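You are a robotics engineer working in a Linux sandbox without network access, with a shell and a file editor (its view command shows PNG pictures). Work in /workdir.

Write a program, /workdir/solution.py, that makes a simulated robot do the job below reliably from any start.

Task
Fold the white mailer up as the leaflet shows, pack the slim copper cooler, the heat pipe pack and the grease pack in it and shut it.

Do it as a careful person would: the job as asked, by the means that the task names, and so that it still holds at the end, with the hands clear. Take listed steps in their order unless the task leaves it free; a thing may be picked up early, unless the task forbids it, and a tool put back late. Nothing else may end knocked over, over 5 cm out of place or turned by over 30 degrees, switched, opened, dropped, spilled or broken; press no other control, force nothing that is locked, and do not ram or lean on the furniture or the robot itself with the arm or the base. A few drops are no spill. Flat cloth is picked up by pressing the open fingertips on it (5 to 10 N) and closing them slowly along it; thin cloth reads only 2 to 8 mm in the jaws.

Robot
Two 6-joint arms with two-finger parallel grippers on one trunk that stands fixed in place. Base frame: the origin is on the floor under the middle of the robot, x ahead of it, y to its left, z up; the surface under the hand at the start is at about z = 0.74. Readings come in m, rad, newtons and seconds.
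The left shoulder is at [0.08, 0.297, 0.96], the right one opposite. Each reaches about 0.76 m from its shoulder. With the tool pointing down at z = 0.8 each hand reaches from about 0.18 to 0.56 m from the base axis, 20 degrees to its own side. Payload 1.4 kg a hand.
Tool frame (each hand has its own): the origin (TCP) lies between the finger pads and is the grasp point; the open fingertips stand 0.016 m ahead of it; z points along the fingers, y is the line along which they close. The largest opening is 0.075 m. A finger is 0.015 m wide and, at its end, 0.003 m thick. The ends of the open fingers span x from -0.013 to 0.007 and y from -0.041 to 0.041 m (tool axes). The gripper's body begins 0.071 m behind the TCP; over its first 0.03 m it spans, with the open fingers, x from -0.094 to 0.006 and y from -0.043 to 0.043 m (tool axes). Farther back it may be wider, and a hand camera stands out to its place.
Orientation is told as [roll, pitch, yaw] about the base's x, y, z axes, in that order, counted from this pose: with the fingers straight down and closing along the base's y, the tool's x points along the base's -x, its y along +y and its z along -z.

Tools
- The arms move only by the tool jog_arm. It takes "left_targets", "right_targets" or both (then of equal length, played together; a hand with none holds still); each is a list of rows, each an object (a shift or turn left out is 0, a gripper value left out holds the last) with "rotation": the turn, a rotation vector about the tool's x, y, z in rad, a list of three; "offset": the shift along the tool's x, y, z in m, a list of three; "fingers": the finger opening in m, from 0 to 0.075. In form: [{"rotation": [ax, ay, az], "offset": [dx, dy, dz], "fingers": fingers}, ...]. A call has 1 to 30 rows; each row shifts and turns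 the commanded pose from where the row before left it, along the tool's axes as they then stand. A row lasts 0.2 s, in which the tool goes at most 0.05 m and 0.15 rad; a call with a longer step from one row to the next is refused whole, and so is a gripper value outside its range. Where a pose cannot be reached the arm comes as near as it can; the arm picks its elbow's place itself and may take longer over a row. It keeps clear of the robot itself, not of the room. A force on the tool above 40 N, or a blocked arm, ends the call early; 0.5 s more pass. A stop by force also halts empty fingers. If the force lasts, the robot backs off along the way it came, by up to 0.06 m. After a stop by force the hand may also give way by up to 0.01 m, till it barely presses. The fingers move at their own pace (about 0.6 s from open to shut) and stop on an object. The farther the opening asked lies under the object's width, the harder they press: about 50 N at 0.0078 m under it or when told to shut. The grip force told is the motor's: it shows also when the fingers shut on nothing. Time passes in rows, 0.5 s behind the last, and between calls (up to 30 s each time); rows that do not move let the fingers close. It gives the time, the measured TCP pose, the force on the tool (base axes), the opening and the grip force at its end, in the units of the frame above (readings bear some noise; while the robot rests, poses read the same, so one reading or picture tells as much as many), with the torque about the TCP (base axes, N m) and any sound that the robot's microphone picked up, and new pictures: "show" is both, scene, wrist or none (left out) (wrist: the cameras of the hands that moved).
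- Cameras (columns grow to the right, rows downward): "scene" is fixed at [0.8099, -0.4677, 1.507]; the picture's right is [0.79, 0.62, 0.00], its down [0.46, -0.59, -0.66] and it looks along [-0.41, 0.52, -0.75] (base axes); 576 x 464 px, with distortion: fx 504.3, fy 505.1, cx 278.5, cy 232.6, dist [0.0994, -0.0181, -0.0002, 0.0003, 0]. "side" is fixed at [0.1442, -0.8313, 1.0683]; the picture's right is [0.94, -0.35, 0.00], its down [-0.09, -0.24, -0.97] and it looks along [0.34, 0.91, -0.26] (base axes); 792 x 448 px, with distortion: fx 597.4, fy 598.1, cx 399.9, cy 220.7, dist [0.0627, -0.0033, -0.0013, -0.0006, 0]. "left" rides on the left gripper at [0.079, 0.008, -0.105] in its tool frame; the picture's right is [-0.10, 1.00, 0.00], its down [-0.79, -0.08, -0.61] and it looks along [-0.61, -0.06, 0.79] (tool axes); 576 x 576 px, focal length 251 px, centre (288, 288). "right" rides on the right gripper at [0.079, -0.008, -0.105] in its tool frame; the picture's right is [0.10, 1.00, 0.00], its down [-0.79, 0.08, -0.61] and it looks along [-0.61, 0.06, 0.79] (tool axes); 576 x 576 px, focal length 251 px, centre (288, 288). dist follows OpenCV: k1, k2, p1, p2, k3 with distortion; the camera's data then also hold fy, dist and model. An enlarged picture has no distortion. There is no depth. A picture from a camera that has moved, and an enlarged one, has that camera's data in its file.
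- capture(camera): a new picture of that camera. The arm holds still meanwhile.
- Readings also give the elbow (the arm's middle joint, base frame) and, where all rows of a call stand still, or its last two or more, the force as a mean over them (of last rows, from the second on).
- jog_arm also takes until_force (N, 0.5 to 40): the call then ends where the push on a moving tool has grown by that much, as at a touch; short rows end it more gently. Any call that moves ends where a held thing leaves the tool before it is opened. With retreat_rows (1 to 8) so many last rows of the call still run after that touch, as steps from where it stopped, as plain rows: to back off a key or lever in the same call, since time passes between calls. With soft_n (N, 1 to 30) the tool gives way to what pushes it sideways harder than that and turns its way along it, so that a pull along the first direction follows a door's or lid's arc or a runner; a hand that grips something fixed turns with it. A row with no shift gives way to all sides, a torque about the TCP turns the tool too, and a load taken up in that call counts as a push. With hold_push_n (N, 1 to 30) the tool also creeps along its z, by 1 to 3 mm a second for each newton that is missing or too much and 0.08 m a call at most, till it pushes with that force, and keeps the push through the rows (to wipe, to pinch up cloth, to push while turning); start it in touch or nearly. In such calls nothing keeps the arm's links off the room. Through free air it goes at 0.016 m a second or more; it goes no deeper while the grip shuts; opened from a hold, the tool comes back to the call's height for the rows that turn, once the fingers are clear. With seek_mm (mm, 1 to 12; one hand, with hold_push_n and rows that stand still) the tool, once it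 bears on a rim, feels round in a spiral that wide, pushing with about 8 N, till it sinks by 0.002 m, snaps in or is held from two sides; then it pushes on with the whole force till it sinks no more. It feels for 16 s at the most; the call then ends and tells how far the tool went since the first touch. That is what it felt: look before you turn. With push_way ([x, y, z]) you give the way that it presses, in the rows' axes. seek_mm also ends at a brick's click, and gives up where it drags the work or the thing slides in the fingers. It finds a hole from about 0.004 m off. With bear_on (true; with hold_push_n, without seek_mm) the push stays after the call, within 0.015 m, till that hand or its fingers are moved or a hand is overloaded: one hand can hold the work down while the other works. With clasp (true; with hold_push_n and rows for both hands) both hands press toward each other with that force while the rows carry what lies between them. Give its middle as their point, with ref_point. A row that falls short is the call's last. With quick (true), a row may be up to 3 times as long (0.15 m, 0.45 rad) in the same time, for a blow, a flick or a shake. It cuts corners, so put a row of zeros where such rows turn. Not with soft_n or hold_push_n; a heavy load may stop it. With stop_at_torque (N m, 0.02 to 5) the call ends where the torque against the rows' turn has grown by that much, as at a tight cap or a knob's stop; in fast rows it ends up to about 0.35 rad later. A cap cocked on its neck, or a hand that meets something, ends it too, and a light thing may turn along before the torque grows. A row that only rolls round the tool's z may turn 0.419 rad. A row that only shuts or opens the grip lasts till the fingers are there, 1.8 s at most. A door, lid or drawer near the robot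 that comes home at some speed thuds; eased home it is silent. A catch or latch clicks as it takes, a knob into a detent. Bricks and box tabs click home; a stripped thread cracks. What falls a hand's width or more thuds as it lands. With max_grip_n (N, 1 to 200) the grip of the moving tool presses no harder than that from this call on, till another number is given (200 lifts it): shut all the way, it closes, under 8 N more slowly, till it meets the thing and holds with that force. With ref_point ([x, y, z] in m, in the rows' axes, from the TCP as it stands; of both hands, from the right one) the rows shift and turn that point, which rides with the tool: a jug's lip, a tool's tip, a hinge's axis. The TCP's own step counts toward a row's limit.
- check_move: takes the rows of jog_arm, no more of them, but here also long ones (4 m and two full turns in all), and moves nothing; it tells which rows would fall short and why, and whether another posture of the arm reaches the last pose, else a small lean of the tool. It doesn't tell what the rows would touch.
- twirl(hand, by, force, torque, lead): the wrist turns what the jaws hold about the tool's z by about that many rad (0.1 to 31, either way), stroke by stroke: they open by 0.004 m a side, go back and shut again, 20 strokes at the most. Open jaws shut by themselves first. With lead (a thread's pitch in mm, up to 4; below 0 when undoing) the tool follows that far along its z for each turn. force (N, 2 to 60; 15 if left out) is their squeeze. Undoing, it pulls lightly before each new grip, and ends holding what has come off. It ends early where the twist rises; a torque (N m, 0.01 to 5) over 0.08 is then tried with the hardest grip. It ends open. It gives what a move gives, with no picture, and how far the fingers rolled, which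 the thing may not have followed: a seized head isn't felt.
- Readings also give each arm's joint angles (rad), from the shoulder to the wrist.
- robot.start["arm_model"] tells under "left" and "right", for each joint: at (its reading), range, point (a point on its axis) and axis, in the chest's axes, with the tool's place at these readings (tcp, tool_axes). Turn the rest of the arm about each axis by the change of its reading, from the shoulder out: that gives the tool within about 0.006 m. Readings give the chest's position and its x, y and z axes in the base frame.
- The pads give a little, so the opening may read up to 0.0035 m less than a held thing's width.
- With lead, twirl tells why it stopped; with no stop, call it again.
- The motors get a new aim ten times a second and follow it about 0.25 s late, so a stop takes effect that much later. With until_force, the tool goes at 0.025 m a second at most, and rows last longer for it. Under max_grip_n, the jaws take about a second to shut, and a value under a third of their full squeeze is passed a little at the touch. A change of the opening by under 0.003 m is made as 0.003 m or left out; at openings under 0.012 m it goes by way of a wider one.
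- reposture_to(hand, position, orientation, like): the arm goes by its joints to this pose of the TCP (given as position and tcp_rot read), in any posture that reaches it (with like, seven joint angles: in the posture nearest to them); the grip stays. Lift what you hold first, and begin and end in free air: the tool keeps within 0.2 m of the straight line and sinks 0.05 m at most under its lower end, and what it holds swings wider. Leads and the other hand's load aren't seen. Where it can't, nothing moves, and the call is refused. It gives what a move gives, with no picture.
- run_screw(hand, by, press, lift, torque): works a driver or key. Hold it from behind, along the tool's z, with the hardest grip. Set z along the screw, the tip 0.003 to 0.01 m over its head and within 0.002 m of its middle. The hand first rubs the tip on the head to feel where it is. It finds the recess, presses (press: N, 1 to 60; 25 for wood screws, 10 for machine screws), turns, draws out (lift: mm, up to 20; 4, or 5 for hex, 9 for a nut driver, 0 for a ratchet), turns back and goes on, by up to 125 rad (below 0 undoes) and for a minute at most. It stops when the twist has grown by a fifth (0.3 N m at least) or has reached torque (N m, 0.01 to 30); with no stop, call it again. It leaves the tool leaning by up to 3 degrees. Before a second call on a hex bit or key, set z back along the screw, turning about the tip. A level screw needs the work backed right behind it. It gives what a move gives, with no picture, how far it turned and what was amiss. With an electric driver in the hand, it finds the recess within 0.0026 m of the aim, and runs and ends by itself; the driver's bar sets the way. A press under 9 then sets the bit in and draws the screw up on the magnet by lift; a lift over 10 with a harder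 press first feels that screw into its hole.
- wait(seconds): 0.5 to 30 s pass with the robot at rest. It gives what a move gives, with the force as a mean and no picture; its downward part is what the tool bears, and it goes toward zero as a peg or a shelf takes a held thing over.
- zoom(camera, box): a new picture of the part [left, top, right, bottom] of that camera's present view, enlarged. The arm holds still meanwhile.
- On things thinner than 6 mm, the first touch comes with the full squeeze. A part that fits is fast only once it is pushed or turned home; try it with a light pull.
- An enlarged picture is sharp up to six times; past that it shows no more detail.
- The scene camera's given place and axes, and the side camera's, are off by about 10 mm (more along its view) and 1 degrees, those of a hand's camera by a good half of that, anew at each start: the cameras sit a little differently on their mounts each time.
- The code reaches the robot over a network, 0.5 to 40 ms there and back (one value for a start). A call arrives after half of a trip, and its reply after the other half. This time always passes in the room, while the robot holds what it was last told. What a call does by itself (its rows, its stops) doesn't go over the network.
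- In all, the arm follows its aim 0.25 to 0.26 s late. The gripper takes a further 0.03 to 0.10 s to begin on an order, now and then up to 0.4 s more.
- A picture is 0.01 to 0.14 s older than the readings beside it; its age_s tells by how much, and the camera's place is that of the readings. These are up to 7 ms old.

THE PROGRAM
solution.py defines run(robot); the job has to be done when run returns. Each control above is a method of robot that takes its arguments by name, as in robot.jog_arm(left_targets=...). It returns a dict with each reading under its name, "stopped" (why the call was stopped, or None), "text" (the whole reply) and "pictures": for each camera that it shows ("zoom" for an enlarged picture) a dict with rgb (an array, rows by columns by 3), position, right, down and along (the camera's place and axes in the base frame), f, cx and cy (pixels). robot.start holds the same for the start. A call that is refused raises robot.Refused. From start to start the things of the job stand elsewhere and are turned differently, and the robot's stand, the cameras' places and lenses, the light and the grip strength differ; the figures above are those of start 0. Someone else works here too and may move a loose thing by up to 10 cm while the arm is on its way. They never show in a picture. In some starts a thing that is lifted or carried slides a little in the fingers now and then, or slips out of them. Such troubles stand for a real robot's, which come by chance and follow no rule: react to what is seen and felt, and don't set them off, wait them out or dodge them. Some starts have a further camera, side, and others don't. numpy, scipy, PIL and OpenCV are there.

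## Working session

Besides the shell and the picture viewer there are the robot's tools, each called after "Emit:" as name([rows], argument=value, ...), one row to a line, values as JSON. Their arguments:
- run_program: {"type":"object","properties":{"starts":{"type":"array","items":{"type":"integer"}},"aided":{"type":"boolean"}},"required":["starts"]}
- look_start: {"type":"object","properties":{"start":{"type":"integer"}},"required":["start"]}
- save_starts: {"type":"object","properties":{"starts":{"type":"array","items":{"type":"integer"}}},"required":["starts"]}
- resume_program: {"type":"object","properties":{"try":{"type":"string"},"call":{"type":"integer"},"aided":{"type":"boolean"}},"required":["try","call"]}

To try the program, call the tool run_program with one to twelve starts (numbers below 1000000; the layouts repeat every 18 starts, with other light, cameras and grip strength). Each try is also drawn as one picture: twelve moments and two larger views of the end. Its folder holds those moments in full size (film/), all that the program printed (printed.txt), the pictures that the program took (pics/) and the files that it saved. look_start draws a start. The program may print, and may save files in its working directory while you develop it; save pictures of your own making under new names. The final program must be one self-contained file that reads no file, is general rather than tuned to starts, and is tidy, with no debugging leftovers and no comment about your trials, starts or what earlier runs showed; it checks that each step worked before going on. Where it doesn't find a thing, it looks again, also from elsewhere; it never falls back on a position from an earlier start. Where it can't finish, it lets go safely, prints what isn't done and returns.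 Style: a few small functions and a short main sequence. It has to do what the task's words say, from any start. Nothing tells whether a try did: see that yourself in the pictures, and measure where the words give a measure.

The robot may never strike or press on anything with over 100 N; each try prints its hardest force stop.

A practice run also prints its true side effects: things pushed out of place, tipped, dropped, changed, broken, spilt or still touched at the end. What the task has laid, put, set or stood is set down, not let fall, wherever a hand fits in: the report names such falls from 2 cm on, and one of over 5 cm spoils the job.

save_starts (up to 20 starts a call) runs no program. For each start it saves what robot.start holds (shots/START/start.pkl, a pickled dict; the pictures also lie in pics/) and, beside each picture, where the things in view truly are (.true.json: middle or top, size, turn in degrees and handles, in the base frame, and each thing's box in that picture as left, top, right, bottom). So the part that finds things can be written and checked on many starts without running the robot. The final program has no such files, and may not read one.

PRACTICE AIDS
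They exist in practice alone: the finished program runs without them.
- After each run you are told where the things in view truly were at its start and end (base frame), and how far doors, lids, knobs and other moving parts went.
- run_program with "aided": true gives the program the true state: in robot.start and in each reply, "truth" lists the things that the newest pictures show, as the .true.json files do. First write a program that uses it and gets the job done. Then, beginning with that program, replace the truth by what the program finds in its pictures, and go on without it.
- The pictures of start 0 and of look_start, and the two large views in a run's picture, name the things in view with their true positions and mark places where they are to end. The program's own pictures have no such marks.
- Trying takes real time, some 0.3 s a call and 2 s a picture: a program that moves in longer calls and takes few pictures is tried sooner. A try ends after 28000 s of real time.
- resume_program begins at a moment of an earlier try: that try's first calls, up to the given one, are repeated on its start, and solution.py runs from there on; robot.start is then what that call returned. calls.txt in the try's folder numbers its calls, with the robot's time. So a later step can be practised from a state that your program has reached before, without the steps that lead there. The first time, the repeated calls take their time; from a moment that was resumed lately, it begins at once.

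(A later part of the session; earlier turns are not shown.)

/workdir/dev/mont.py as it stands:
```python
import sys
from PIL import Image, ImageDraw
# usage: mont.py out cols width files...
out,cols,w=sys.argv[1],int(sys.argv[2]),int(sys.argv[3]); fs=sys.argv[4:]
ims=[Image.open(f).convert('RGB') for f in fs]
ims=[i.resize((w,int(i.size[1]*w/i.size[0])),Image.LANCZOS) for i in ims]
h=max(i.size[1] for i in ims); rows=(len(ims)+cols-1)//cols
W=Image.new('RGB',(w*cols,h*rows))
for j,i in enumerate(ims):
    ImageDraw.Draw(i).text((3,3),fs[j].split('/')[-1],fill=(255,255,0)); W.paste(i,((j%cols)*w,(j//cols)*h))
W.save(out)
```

View /workdir/pics/m2.png

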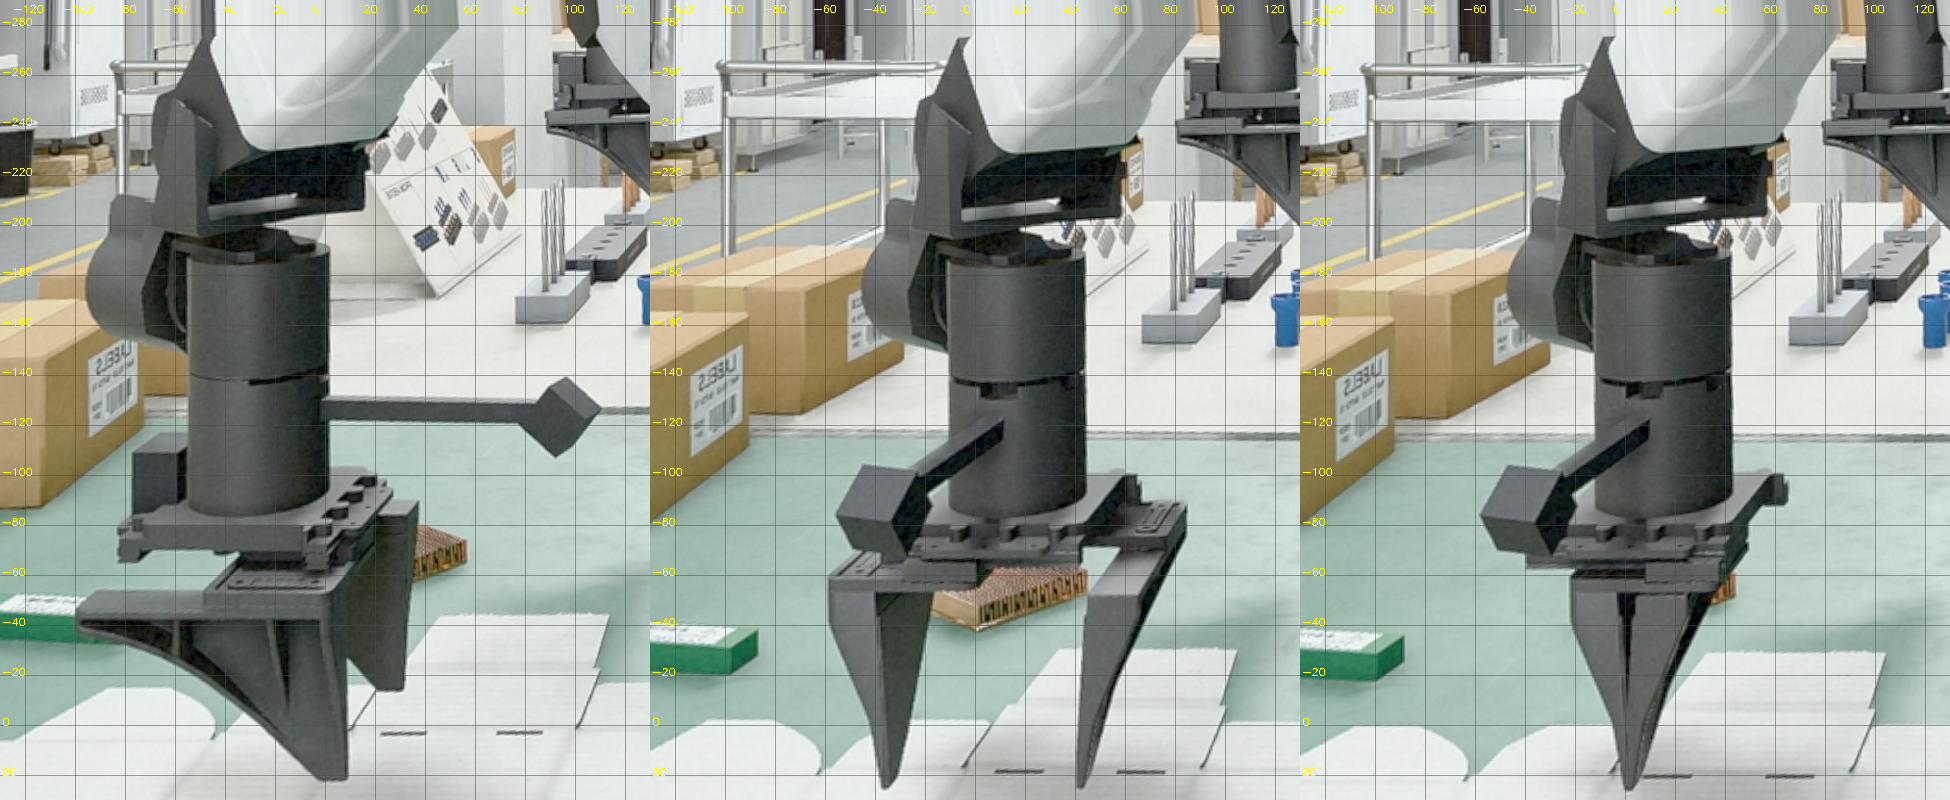

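```bash
cd /workdir; cat dev/kin.py; cat dev/ctl.py
```

```text
import numpy as np
from scipy.spatial.transform import Rotation as Rot
J=[0,1,3,4,5,6]
def rv(v):
    t=np.sqrt(v[0]*v[0]+v[1]*v[1]+v[2]*v[2])
    if t<1e-12: return np.eye(3)
    x,y,z=v[0]/t,v[1]/t,v[2]/t; c,s=np.cos(t),np.sin(t); C=1-c
    return np.array([[c+x*x*C,x*y*C-z*s,x*z*C+y*s],[y*x*C+z*s,c+y*y*C,y*z*C-x*s],[z*x*C-y*s,z*y*C+x*s,c+z*z*C]])
def lg(R): return Rot.from_matrix(R).as_rotvec()
class Chain:
    def __init__(s,m,chest):
        s.at=np.array(m['at'])[J]; s.lim=np.array(m['range'])[J]
        s.pt=np.array(m['point'])[J]+chest; a=np.array(m['axis'])[J]; s.ax=a/np.linalg.norm(a,axis=1)[:,None]
        s.p=np.array(m['tcp'])+chest; u,_,v=np.linalg.svd(np.array(m['tool_axes']).T); s.R=u@v
    def fk(s,q,full=False):
        R=np.eye(3); t=np.zeros(3); P=[];A=[]
        for i in range(6):
            P.append(R@s.pt[i]+t); A.append(R@s.ax[i])
            Ri=rv(s.ax[i]*(q[i]-s.at[i])); t=t+R@(s.pt[i]-Ri@s.pt[i]); R=R@Ri
        p=R@s.p+t
        return (p,R@s.R,np.array(P),np.array(A)) if full else (p,R@s.R)
    def jac(s,q):
        p,R,P,A=s.fk(q,True); return p,R,np.vstack([np.cross(A,p-P).T,A.T])
    def ik(s,p,R,q,it=30,m=0.0):
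        q=np.array(q,float)
        for _ in range(it):
            pp,RR,Jc=s.jac(q); e=np.r_[p-pp,0.15*lg(R@RR.T)]; Jc[3:]*=0.15
            if e@e<1e-11: break
            dq=Jc.T@np.linalg.solve(Jc@Jc.T+1e-5*np.eye(6),e); dq*=min(1,0.4/max(1e-9,abs(dq).max()))
            q=np.clip(q+dq,s.lim[:,0]+m,s.lim[:,1]-m)
        return q,float(np.sqrt(e@e))
import sys,pickle
import numpy as np, cv2
from PIL import Image
from kin import *
from blank import project,camR,TABLE
from lib0 import rpy2R
np.set_printoptions(precision=1,suppress=True,linewidth=200)
PLAY=np.radians([0.35,1.3,0.9,1.2,1.1,1.0])
TIP=np.array([0.001,0,0.016])
def unit(v): v=np.array(v,float); return v/np.linalg.norm(v)
def frame(z,x):
    z=unit(z); x=unit(np.array(x,float)-z*(z@np.array(x,float))); return np.stack([x,np.cross(z,x),z],1)
class Arm(Chain):
    def __init__(s,name,start):
        Chain.__init__(s,start['arm_model'][name],np.array([0,0,0.96])); s.name=name
        s.lim=s.lim+np.radians([[3,-3],[3,-3],[3,-3],[5,-5],[5,-5],[3,-3]])
        s.err=np.zeros(17); s.read(start); s.aim=s.q.copy(); s.cmd=s.fk(s.aim); s.grip=start[name+'_grip_width']
    def read(s,r):
        s.q=np.array(r[s.name+'_joint angles'])[J]; s.width=r[s.name+'_grip_width']; s.force=np.array(r[s.name+'_ft_force'])
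    def sag(s,q):
        p,R,P,A=s.fk(q,True); c=p+R@[-.044,0,-.09]; d=np.zeros(6)
        for i in(3,4): d[i]=0.075*A[i]@np.cross(c-P[i],[0,0,-1.])
        return d
    def true(s,q=None,e=None):
        q=s.q if q is None else q; e=s.err if e is None else e
        p,R=s.fk(q+e[:6]+s.sag(q)); B=rv([e[9],e[10],0])
        return B@(p-s.pt[0])+s.pt[0]+e[6:9],B@R
    def solve(s,p,R,q):
        e=s.err; B=rv([e[9],e[10],0]); d=e[:6]+s.sag(q); lim=s.lim; s.lim=lim+d[:,None]
        q2,miss=s.ik(B.T@(p-e[6:9]-s.pt[0])+s.pt[0],B.T@R,q+d); s.lim=lim
        return q2-e[:6]-s.sag(q2-d),miss
    def rows(s,qs,grips,comp=1.0):
        side=np.clip((s.aim-s.q)/PLAY,-1,1); last=s.q; out=[]
        for q,g in zip(qs,grips):
            side=np.clip(side+(q-last)/0.003,-1,1); last=q; s.aim=q+PLAY*side*comp; out.append(s.row(s.aim,g))
        return out
    def row(s,aim,g=None):
        p,R=s.fk(aim); p0,R0=s.cmd; s.cmd=(p,R); s.aim=aim
        row={'offset':(R0.T@(p-p0)).tolist(),'rotation':lg(R0.T@R).tolist()}
        if g is not None: row['fingers']=s.grip=float(g)
        return row
class Bot:
    def __init__(s,robot):
        s.r=robot; s.last=dict(robot.start); s.log=[]; s.k=0
        st=robot.start if 'arm_model' in robot.start else None
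        s.L=Arm('left',st); s.R=Arm('right',st); s.arms={'left':s.L,'right':s.R}
        s.M=np.eye(3); s.o=np.zeros(3); s.goal={}
    def send(s,rows,**kw):
        rows={h:[dict(offset=(np.array(r['offset'])).tolist(),rotation=r['rotation'],**({'fingers':r['fingers']} if 'fingers' in r else {})) for r in v] for h,v in rows.items()}
        n=len(next(iter(rows.values())))
        for i in range(0,n,30):
            t=s.r.check_move(**{h+'_targets':v[i:i+30] for h,v in rows.items()})['text']
            if 'every row' not in t: print('   SHORT',t[:160])
            r=s.r.jog_arm(**{h+'_targets':v[i:i+30] for h,v in rows.items()},**kw); s.last.update(r)
            for a in s.arms.values(): a.read(r)
            if r['stopped']: print('STOPPED',r['stopped'])
            for line in r['text'].split('\n'):
                if not line.startswith(('left_','right_','clock','chest')) and 'joints allow' not in line and 'stops so far' not in line: print('   MSG',line[:200])
        return r
    def tip(s,h,off=TIP):
        p,R=s.arms[h].true(); return s.M.T@(p+R@off-s.o)*1e3
    def go(s,v=20,settle=0,tag='',kw={},**t):
        """t[hand]=list of (point mm, R, grip[, offset]) in the mailer frame"""
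        n=None; P={}
        for h,w in t.items():
            a=s.arms[h]; w=w if isinstance(w,list) else [w]; P[h]=w
        K=len(next(iter(P.values()))); Q={h:[] for h in P}; G={h:[] for h in P}
        cur={h:s.goal.get(h) or s.arms[h].true() for h in P}; q={h:s.arms[h].q for h in P}
        for k in range(K):
            n=1; seg={}
            for h,w in P.items():
                pt,R,g=w[k][:3]; off=np.array(w[k][3]) if len(w[k])>3 else TIP
                R=s.M@R; p1=s.o+s.M@np.array(pt)/1e3; p0=cur[h][0]+cur[h][1]@off; d=lg(cur[h][1].T@R)
                seg[h]=(p0,p1,cur[h][1],d,off,g); cur[h]=(p1-R@off,R)
                n=max(n,int(np.ceil(np.linalg.norm(p1-p0)*1e3/v)),int(np.ceil(np.linalg.norm(d)/0.085)))
            for h,(p0,p1,R0,d,off,g) in seg.items():
                for i in range(1,n+1):
                    R=R0@rv(d*i/n); q[h],miss=s.arms[h].solve(p0+(p1-p0)*i/n-R@off,R,q[h]); Q[h].append(q[h]); G[h].append(g)
                if miss>1e-3: print('   UNREACHABLE',h,k,miss,np.degrees(q[h]))
        rows={}
        for h in P:
            a=s.arms[h]
            if h in s.goal: a.q=s.gq[h] if s.pressing.get(h) else a.q
            rows[h]=a.rows(Q[h]+Q[h][-1:],G[h]+G[h][-1:]); s.goal[h]=cur[h]; s.gq[h]=Q[h][-1]
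        m=[max(int(np.ceil(max(np.linalg.norm(rows[h][i]['offset'])/0.048,np.linalg.norm(rows[h][i]['rotation'])/0.145))) for h in rows) for i in range(len(rows[h]))]
        rows={h:[x for r,k in zip(v_,m) for x in split(r,max(k,1))] for h,v_ in rows.items()}
        s.send(rows,**kw)
        for _ in range(settle):
            rows={}
            for h in P:
                a=s.arms[h]; e=s.gq[h]-a.q; lead=a.aim-a.q
                aim=np.where(abs(e)<0.0015,a.q+0.7*lead,np.where(e*lead>0,a.aim+e,s.gq[h]+PLAY*np.sign(e)*0.85))
                rows[h]=split(a.row(aim),2)
            s.send(rows)
        for h,w in P.items():
            off=np.array(w[-1][3]) if len(w[-1])>3 else TIP; a=s.arms[h]
            print(tag,h[0],np.array(w[-1][0],float),'err',s.tip(h,off)-w[-1][0],'F',s.M.T@a.force,'q',np.degrees(a.q).round(),'w %.1f t %.0f'%(a.width*1e3,s.last['clock']))
    gq={}; pressing={'left':1,'right':1}
    def note(s,name,p,r):
        s.log.append((name,p,{k:v for k,v in s.last.items() if k not in('pictures','arm_model')},r.get('truth')))
        Image.fromarray(p['rgb']).save(name+'.png'); o={t['name'][13:]:t['now'] for t in r.get('truth',[]) if 'now' in t}
        m=[t for t in r.get('truth',[]) if t['name']=='white mailer']; sh=lambda n:''.join(w[0] for w in n.split()).upper()
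        print('  >>',name,' '.join(f'{sh(k)}={v:.0f}' if abs(v)>5 else f'{sh(k)}={v:.1f}' for k,v in sorted(o.items()) if abs(v)>0.25),'|',*[(t['centre'],t['yaw'],t['tilt']) for t in m]); return o
    def look(s,cam,pt=None,half=100):
        s.k+=1; name=f'e{s.k:02d}'
        if pt is None: r=s.r.capture(camera=cam); return s.note(name,r['pictures'][cam],r)
        if cam in s.arms:
            p,R=s.arms[cam].true(); sg=1 if cam=='left' else -1
            c=dict(position=p+R@[.079,.008*sg,-.105],right=R@[-.1*sg,1,0],down=R@[-.79,-.08*sg,-.61],along=R@[-.61,-.06*sg,.79],f=251,cx=288,cy=288); H=W=576
        else: c=s.r.start['pictures'][cam]; H,W=c['rgb'].shape[:2]
        P=s.o+s.M@np.array(pt)/1e3; u,v=project(c,P); k=c['f']*half/1e3/((P-c['position'])@c['along'])
        r=s.r.zoom(camera=cam,box=[int(max(0,u-k)),int(max(0,v-k)),int(min(W,u+k)),int(min(H,v+k))]); return s.note(name,r['pictures']['zoom'],r)
    def save(s): pickle.dump(s.log,open('log.pkl','wb')); sys.stdout.flush()
def split(r,k):
    d=np.array(r['rotation'])/k; return [dict(r,offset=(rv(d*i).T@np.array(r['offset'])/k).tolist(),rotation=d.tolist()) for i in range(k)]
def setup4(robot):
    sys.stdout=open('out.txt','w'); b=Bot(robot); c=pickle.load(open('/workdir/dev/cal4.pkl','rb'))
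    for h in b.arms: b.arms[h].err=c[h]
    x,y,a=pickle.load(open('/workdir/dev/poses.pkl','rb'))[4]; b.M=rv([0,0,a]); b.o=np.array([x,y,TABLE]); return b
```

```bash
cd /workdir; cat dev/blank.py; cat dev/cal4.py; cat dev/lib0.py; cat dev/show.sh; cat solution.py; ls dev runs
```

```text
import numpy as np, cv2
from kin import rv, lg
TABLE=0.74; T=0.003
def mir(P): return [(-x,y) for x,y in P[::-1]]
EAR=[(90,59.5),(139,59.5),(142.7,63),(142.7,105.7),(117.5,119.7),(90,122)]
HALF=[(0,-113.5),(5.3,-114.9),(9.1,-118.7),(10.5,-124),(90.5,-124),(90.5,-122),(117.5,-119.7),(142.7,-105.7),(142.7,-63),(139,-59.5),(139,-57.8),
 (162.2,-57.8),(162.2,-53.7),(168,-53.5),(234.5,-50.5),(234.5,-40),(238,-38),(238,-21),(234.5,-19),(234.5,19),(238,21),(238,38),(234.5,40),(234.5,50.5),(168,53.5),(162.2,53.7),(162.2,57.8),(139,57.8),
 (139,59.5),(142.7,63),(142.7,105.7),(117.5,119.7),(90.5,122),(90.5,125),(82,125.5),(91,128),(101,133),(111.5,141),(124,153),(141,173),(141,206.5),(82.7,227),(82.7,234.5),(77.7,234.5),(77.7,274),(75,284.5),(67.3,292.3),(56.7,295.3),(0,295.3)]
OUT=np.array(HALF+mir(HALF)[1:-1])/1e3
def samples(poly,step=0.005,minlen=0.008):
    P=[];D=[]
    for a,b in zip(poly,np.roll(poly,-1,0)):
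        L=np.linalg.norm(b-a)
        if L<minlen: continue
        n=max(1,int(L/step))
        for k in range(n): P.append(a+(b-a)*(k+.5)/n); D.append((b-a)/L)
    return np.array(P),np.array(D)
def camR(c): return np.stack([c['right'],c['down'],c['along']],1)
def project(c,P,R=None,t=None):
    R=camR(c) if R is None else R; t=c['position'] if t is None else t
    d=(P-t)@R; z=np.maximum(d[...,2],1e-3); x=d[...,0]/z; y=d[...,1]/z
    if c.get('dist') is not None:
        k1,k2,p1,p2,k3=c['dist']; r=np.minimum(x*x+y*y,2.0); k=1+r*(k1+r*(k2+r*k3))
        x,y=x*k+2*p1*x*y+p2*(r+2*x*x),y*k+p1*(r+2*y*y)+2*p2*x*y
    return np.stack([c['cx']-0.5+c['f']*x,c['cy']-0.5+c.get('fy',c['f'])*y],-1)
def samp(im,uv): return cv2.remap(im,uv[...,0].astype('f4'),uv[...,1].astype('f4'),cv2.INTER_LINEAR,borderMode=cv2.BORDER_REPLICATE)
def fit_cam(c,P,D,R,t,ranges=(24,14,8,4,3,3),mask=None):
    im=cv2.GaussianBlur(c['rgb'].min(2).astype('f4'),(0,0),0.6); H,W=im.shape
    for rg in ranges:
        uv=project(c,P,R,t); e=project(c,P+D*1e-3,R,t)-uv; e/=np.linalg.norm(e,axis=1)[:,None]+1e-9
        n=np.stack([-e[:,1],e[:,0]],1)
        ok=(((P-t)@R)[:,2]>0.03)&(uv>3).all(1)&(uv[:,0]<W-4)&(uv[:,1]<H-4)
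        s=np.arange(-rg-1,rg+1.01,0.5); prof=samp(im,uv[:,None]+s[None,:,None]*n[:,None])
        g=prof[:,:-4]-prof[:,4:]; k=np.clip(g.argmax(1),1,g.shape[1]-2); i=np.arange(len(k))
        a,b,cc=g[i,k-1],g[i,k],g[i,k+1]; off=s[k+2]+0.5*np.clip(0.5*(a-cc)/np.minimum(a-2*b+cc,-1e-6),-1,1)
        ok&=b>25
        q=uv+off[:,None]*n
        if mask is not None: ok&=samp(mask,q[:,None])[:,0]<0.5
        for it in range(4):
            u0=project(c,P,R,t); r=((q-u0)*n).sum(1)
            Jm=np.stack([((project(c,P,R@rv(d[3:]),t+d[:3])-u0)*n).sum(1)/1e-5 for d in np.eye(6)*1e-5],1)
            w=ok/(1+(r/max(0.6,rg/4))**2)**2
            Hs=(Jm.T*w)@Jm; dx=np.linalg.solve(Hs+np.diag([1e4]*3+[300]*3),(Jm.T*w)@r); t=t+dx[:3]; R=R@rv(dx[3:])
    good=ok&(abs(r)<1.2)
    return R,t,Hs,good,r,q
import sys; sys.path.insert(0,'/workdir/dev')
from ctl import *
from scipy.optimize import least_squares
np.set_printoptions(precision=2,suppress=True,linewidth=220)
for s in (13,5,4):
  res=pickle.load(open('dev/cal.pkl','rb'))[s]; d=pickle.load(open(f'shots/{s}/start.pkl','rb'))
  L=pickle.load(open(f'runs/005_start{s}/log.pkl','rb')); out={}
  for h in('left','right'):
    a=Arm(h,d); D=[r for r in res if r[0]==h and r[9]>90]; qs=[np.array(r[3][h+'_joint angles'])[J] for r in D]
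    mt=[]
    for r in D:
        p,R=np.array(r[3][h+'_position']),rpy2R(r[3][h+'_tcp_rot']); mt.append((R.T@(r[4]-p),R.T@r[5]))
    mp=np.mean([m[0] for m in mt],0); mR=Rot.from_matrix([m[1] for m in mt]).mean().as_matrix()
    cs=[c for n,c,_,_ in L if n.startswith(h)]; med=np.percentile(np.stack([c['rgb'].max(2) for c in cs]),70,axis=0).astype('f4')
    big=cv2.resize(med[230:330,190:390],None,fx=8,fy=8,interpolation=cv2.INTER_CUBIC)<(np.median(med[230:250,190:390])+45)/2
    tips=[]
    for x0 in(0,800):
        ys,xs=np.nonzero(big[:,x0:x0+800]); top=ys.min(); tips.append([(xs[ys<top+6].mean()+x0+.5)/8+190-.5,top/8+230-.5])
    tips=np.array(tips)
    def f(x,raw=False):
        o=[]; cp=mp+x[11:14]; cR=mR@rv(x[14:17])
        for q,r in zip(qs,D):
            p,R=a.true(q,x); t=p+R@cp; Rc=R@cR; tip=cR.T@([0,0,.016]-cp)
            o.append(np.r_[((t+Rc@tip)-(r[6]+r[7]@tip))*1e3,np.degrees(lg(r[7].T@Rc))*3])
        u=project(cs[0],np.array([[x[17]+.0055,-.039,.0155],[x[17]+.0055,.039,.0155]]),cR,cp)-tips
        if raw: return np.array(o),u
        return np.r_[np.ravel(o),u.ravel()*3,x[:6]/np.radians([1,1,1,4,2,2]),x[6:9]/.015,x[9:11]/.01,x[11:14]/.005,x[14:17]/.015,x[17]/.002]
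    x=least_squares(f,np.zeros(18),loss='soft_l1').x; e,u=f(x,True)
    print(s,h,np.sqrt((e**2).mean(0)),u.ravel(),'\n   off',np.degrees(x[:6]),'base',x[6:9]*1e3,np.degrees(x[9:11]),'cam',x[11:14]*1e3,np.degrees(x[14:17]),x[17]*1e3)
    out[h]=x[:17]
pickle.dump(out,open('dev/cal4.pkl','wb'))
import numpy as np, pickle, os, json
from PIL import Image
from scipy.spatial.transform import Rotation as Rot
R0=np.diag([-1.,1,-1])
def rpy2R(r): return Rot.from_euler('xyz',r).as_matrix()@R0
def R2rpy(R): return Rot.from_matrix(R@R0.T).as_euler('xyz')
def rv(v): return Rot.from_rotvec(v).as_matrix()
def lg(R): return Rot.from_matrix(R).as_rotvec()
class Bot:
    def __init__(s,robot):
        s.r=robot; s.last=dict(robot.start); s.log=[]
        s.cmd={h:s.pose(h) for h in('left','right')}
    def pose(s,h): return np.array(s.last[h+'_position']), rpy2R(s.last[h+'_tcp_rot'])
    def rows(s,h,p,R,n,g):
        p0,Rr=s.cmd[h]; d=lg(Rr.T@R)/n; out=[]
        for i in range(n):
            row={'offset':(Rr.T@(p-p0)/n).tolist(),'rotation':d.tolist()}
            if g is not None: row['fingers']=g
            out.append(row); Rr=Rr@rv(d)
        return out
    def go(s,v=0.04,w=0.14,kw={},**t):
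        n=1
        for h,(p,R,g) in t.items():
            p0,Rr=s.cmd[h]; n=max(n,int(np.ceil(np.linalg.norm(np.array(p)-p0)/v)),int(np.ceil(np.linalg.norm(lg(Rr.T@R))/w)))
        rows={h:s.rows(h,np.array(p),R,n,g) for h,(p,R,g) in t.items()}
        for i in range(0,n,30):
            r=s.r.jog_arm(**{h+'_targets':rows[h][i:i+30] for h in t},**kw); s.last.update(r)
        for h,(p,R,g) in t.items():
            s.cmd[h]=(np.array(p),R); pm,Rm=s.pose(h)
            print(h,'cmd',np.round(p,4),'err mm',np.round((pm-p)*1e3,1),'deg',np.round(np.degrees(lg(Rm@R.T)),1),'F',r[h+'_ft_force'],'q',r[h+'_joint angles'],'g',r[h+'_grip_width'],r['stopped'],r['clock'])
        return r
    def zoom(s,cam,box,name):
        r=s.r.zoom(camera=cam,box=[int(b) for b in box]); p=r['pictures']['zoom']
        s.log.append((name,p,{k:v for k,v in s.last.items() if k not in('pictures',)},r.get('truth')))
        Image.fromarray(p['rgb']).save(name+'.png'); return p
    def zoom_at(s,cam,pt,half,name):
        c=s.r.start['pictures'][cam]; d=np.array(pt)-c['position']; z=d@c['along']
        u=c['cx']+c['f']*(d@c['right'])/z; v=c['cy']+c['f']*(d@c['down'])/z; k=c['f']*half/z
        H,W=c['rgb'].shape[:2]
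        return s.zoom(cam,[max(0,u-k),max(0,v-k),min(W,u+k),min(H,v+k)],name)
    def cap(s,cam,name):
        r=s.r.capture(camera=cam); p=r['pictures'][cam]
        s.log.append((name,p,{k:v for k,v in s.last.items() if k not in('pictures',)},r.get('truth')))
        Image.fromarray(p['rgb']).save(name+'.png'); return r
    def save(s): pickle.dump(s.log,open('log.pkl','wb'))
def ang(r,tag=''):
    o={t['name'][13:]:t['now'] for t in r.get('truth',[]) if 'now' in t}
    m=[t for t in r.get('truth',[]) if t['name']=='white mailer']
    sh=lambda n:''.join(w[0] for w in n.split()).upper()
    print('  >>',tag,' '.join(f'{sh(k)}={v:.0f}' for k,v in sorted(o.items()) if abs(v)>0.4),'|',[(t['centre'],t['yaw'],t['tilt']) for t in m])
def tipcmd(tip,R,off):
    return np.array(tip)-R@np.array(off)
#!/bin/bash
# show.sh cols width
cd /workdir; d=$(ls -dt runs/* | head -1); cd $d; cut -c1-170 out.txt | tail -${3:-80}; python3 ../../dev/mont.py /workdir/pics/m.png ${1:-4} ${2:-400} $(ls e??.png | tail -${4:-30})
import sys; sys.path.insert(0,'/workdir/dev')
from ctl import *
def run(robot):
    b=setup4(robot); d=np.radians; c=lambda a:np.cos(d(a)); s=lambda a:np.sin(d(a))
    see=lambda:b.look('scene')
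    for xa,g in (([0,-1,0],0.075),([1,0,0],0.075),([1,0,0],0.0)):
        b.go(v=40,right=([60,0,70],frame([0,0,-1],xa),g),settle=1); b.look('side',[60,0,200],170)
        b.look('side',[60,10,125],85)
    V=lambda a:frame([0,0,-1],[s(a),-c(a),0])
    b.go(v=40,right=([0,50,12],V(0),0.075),settle=1)
    for Z in (-6,-16):
        b.go(v=6,right=([0,50,Z],V(0),0.075)); see()
        b.go(v=6,right=([0,100,Z],V(0),0.075)); see()
        b.go(v=6,right=[([0,100,Z],V(a),0.075) for a in range(2,21,2)]); see()
        b.go(v=6,right=[([0,100,Z],V(a),0.075) for a in range(18,-1,-2)]); see()
        b.go(v=6,right=([0,50,Z],V(0),0.075)); see()
    b.save()
dev:
__pycache__
an_cal.py
an_cal2.py
an_cal3.py
blank.py
cal.pkl
cal4.pkl
cal4.py
ctl.py
geo.py
gshape.py
kin.py
lib0.py
mont.py
poses.pkl
rect.py
show.sh

runs:
002_start7
003_start4
004_start4
005_start13
005_start4
005_start5
006_start4
007_start4
008_start4
009_start4
010_start4
011_start4
012_start4
013_start4
014_start4
015_start4
016_start4
017_start4
018_start4
019_start4
020_start4
021_start4
022_start4
023_start4
024_start4
```

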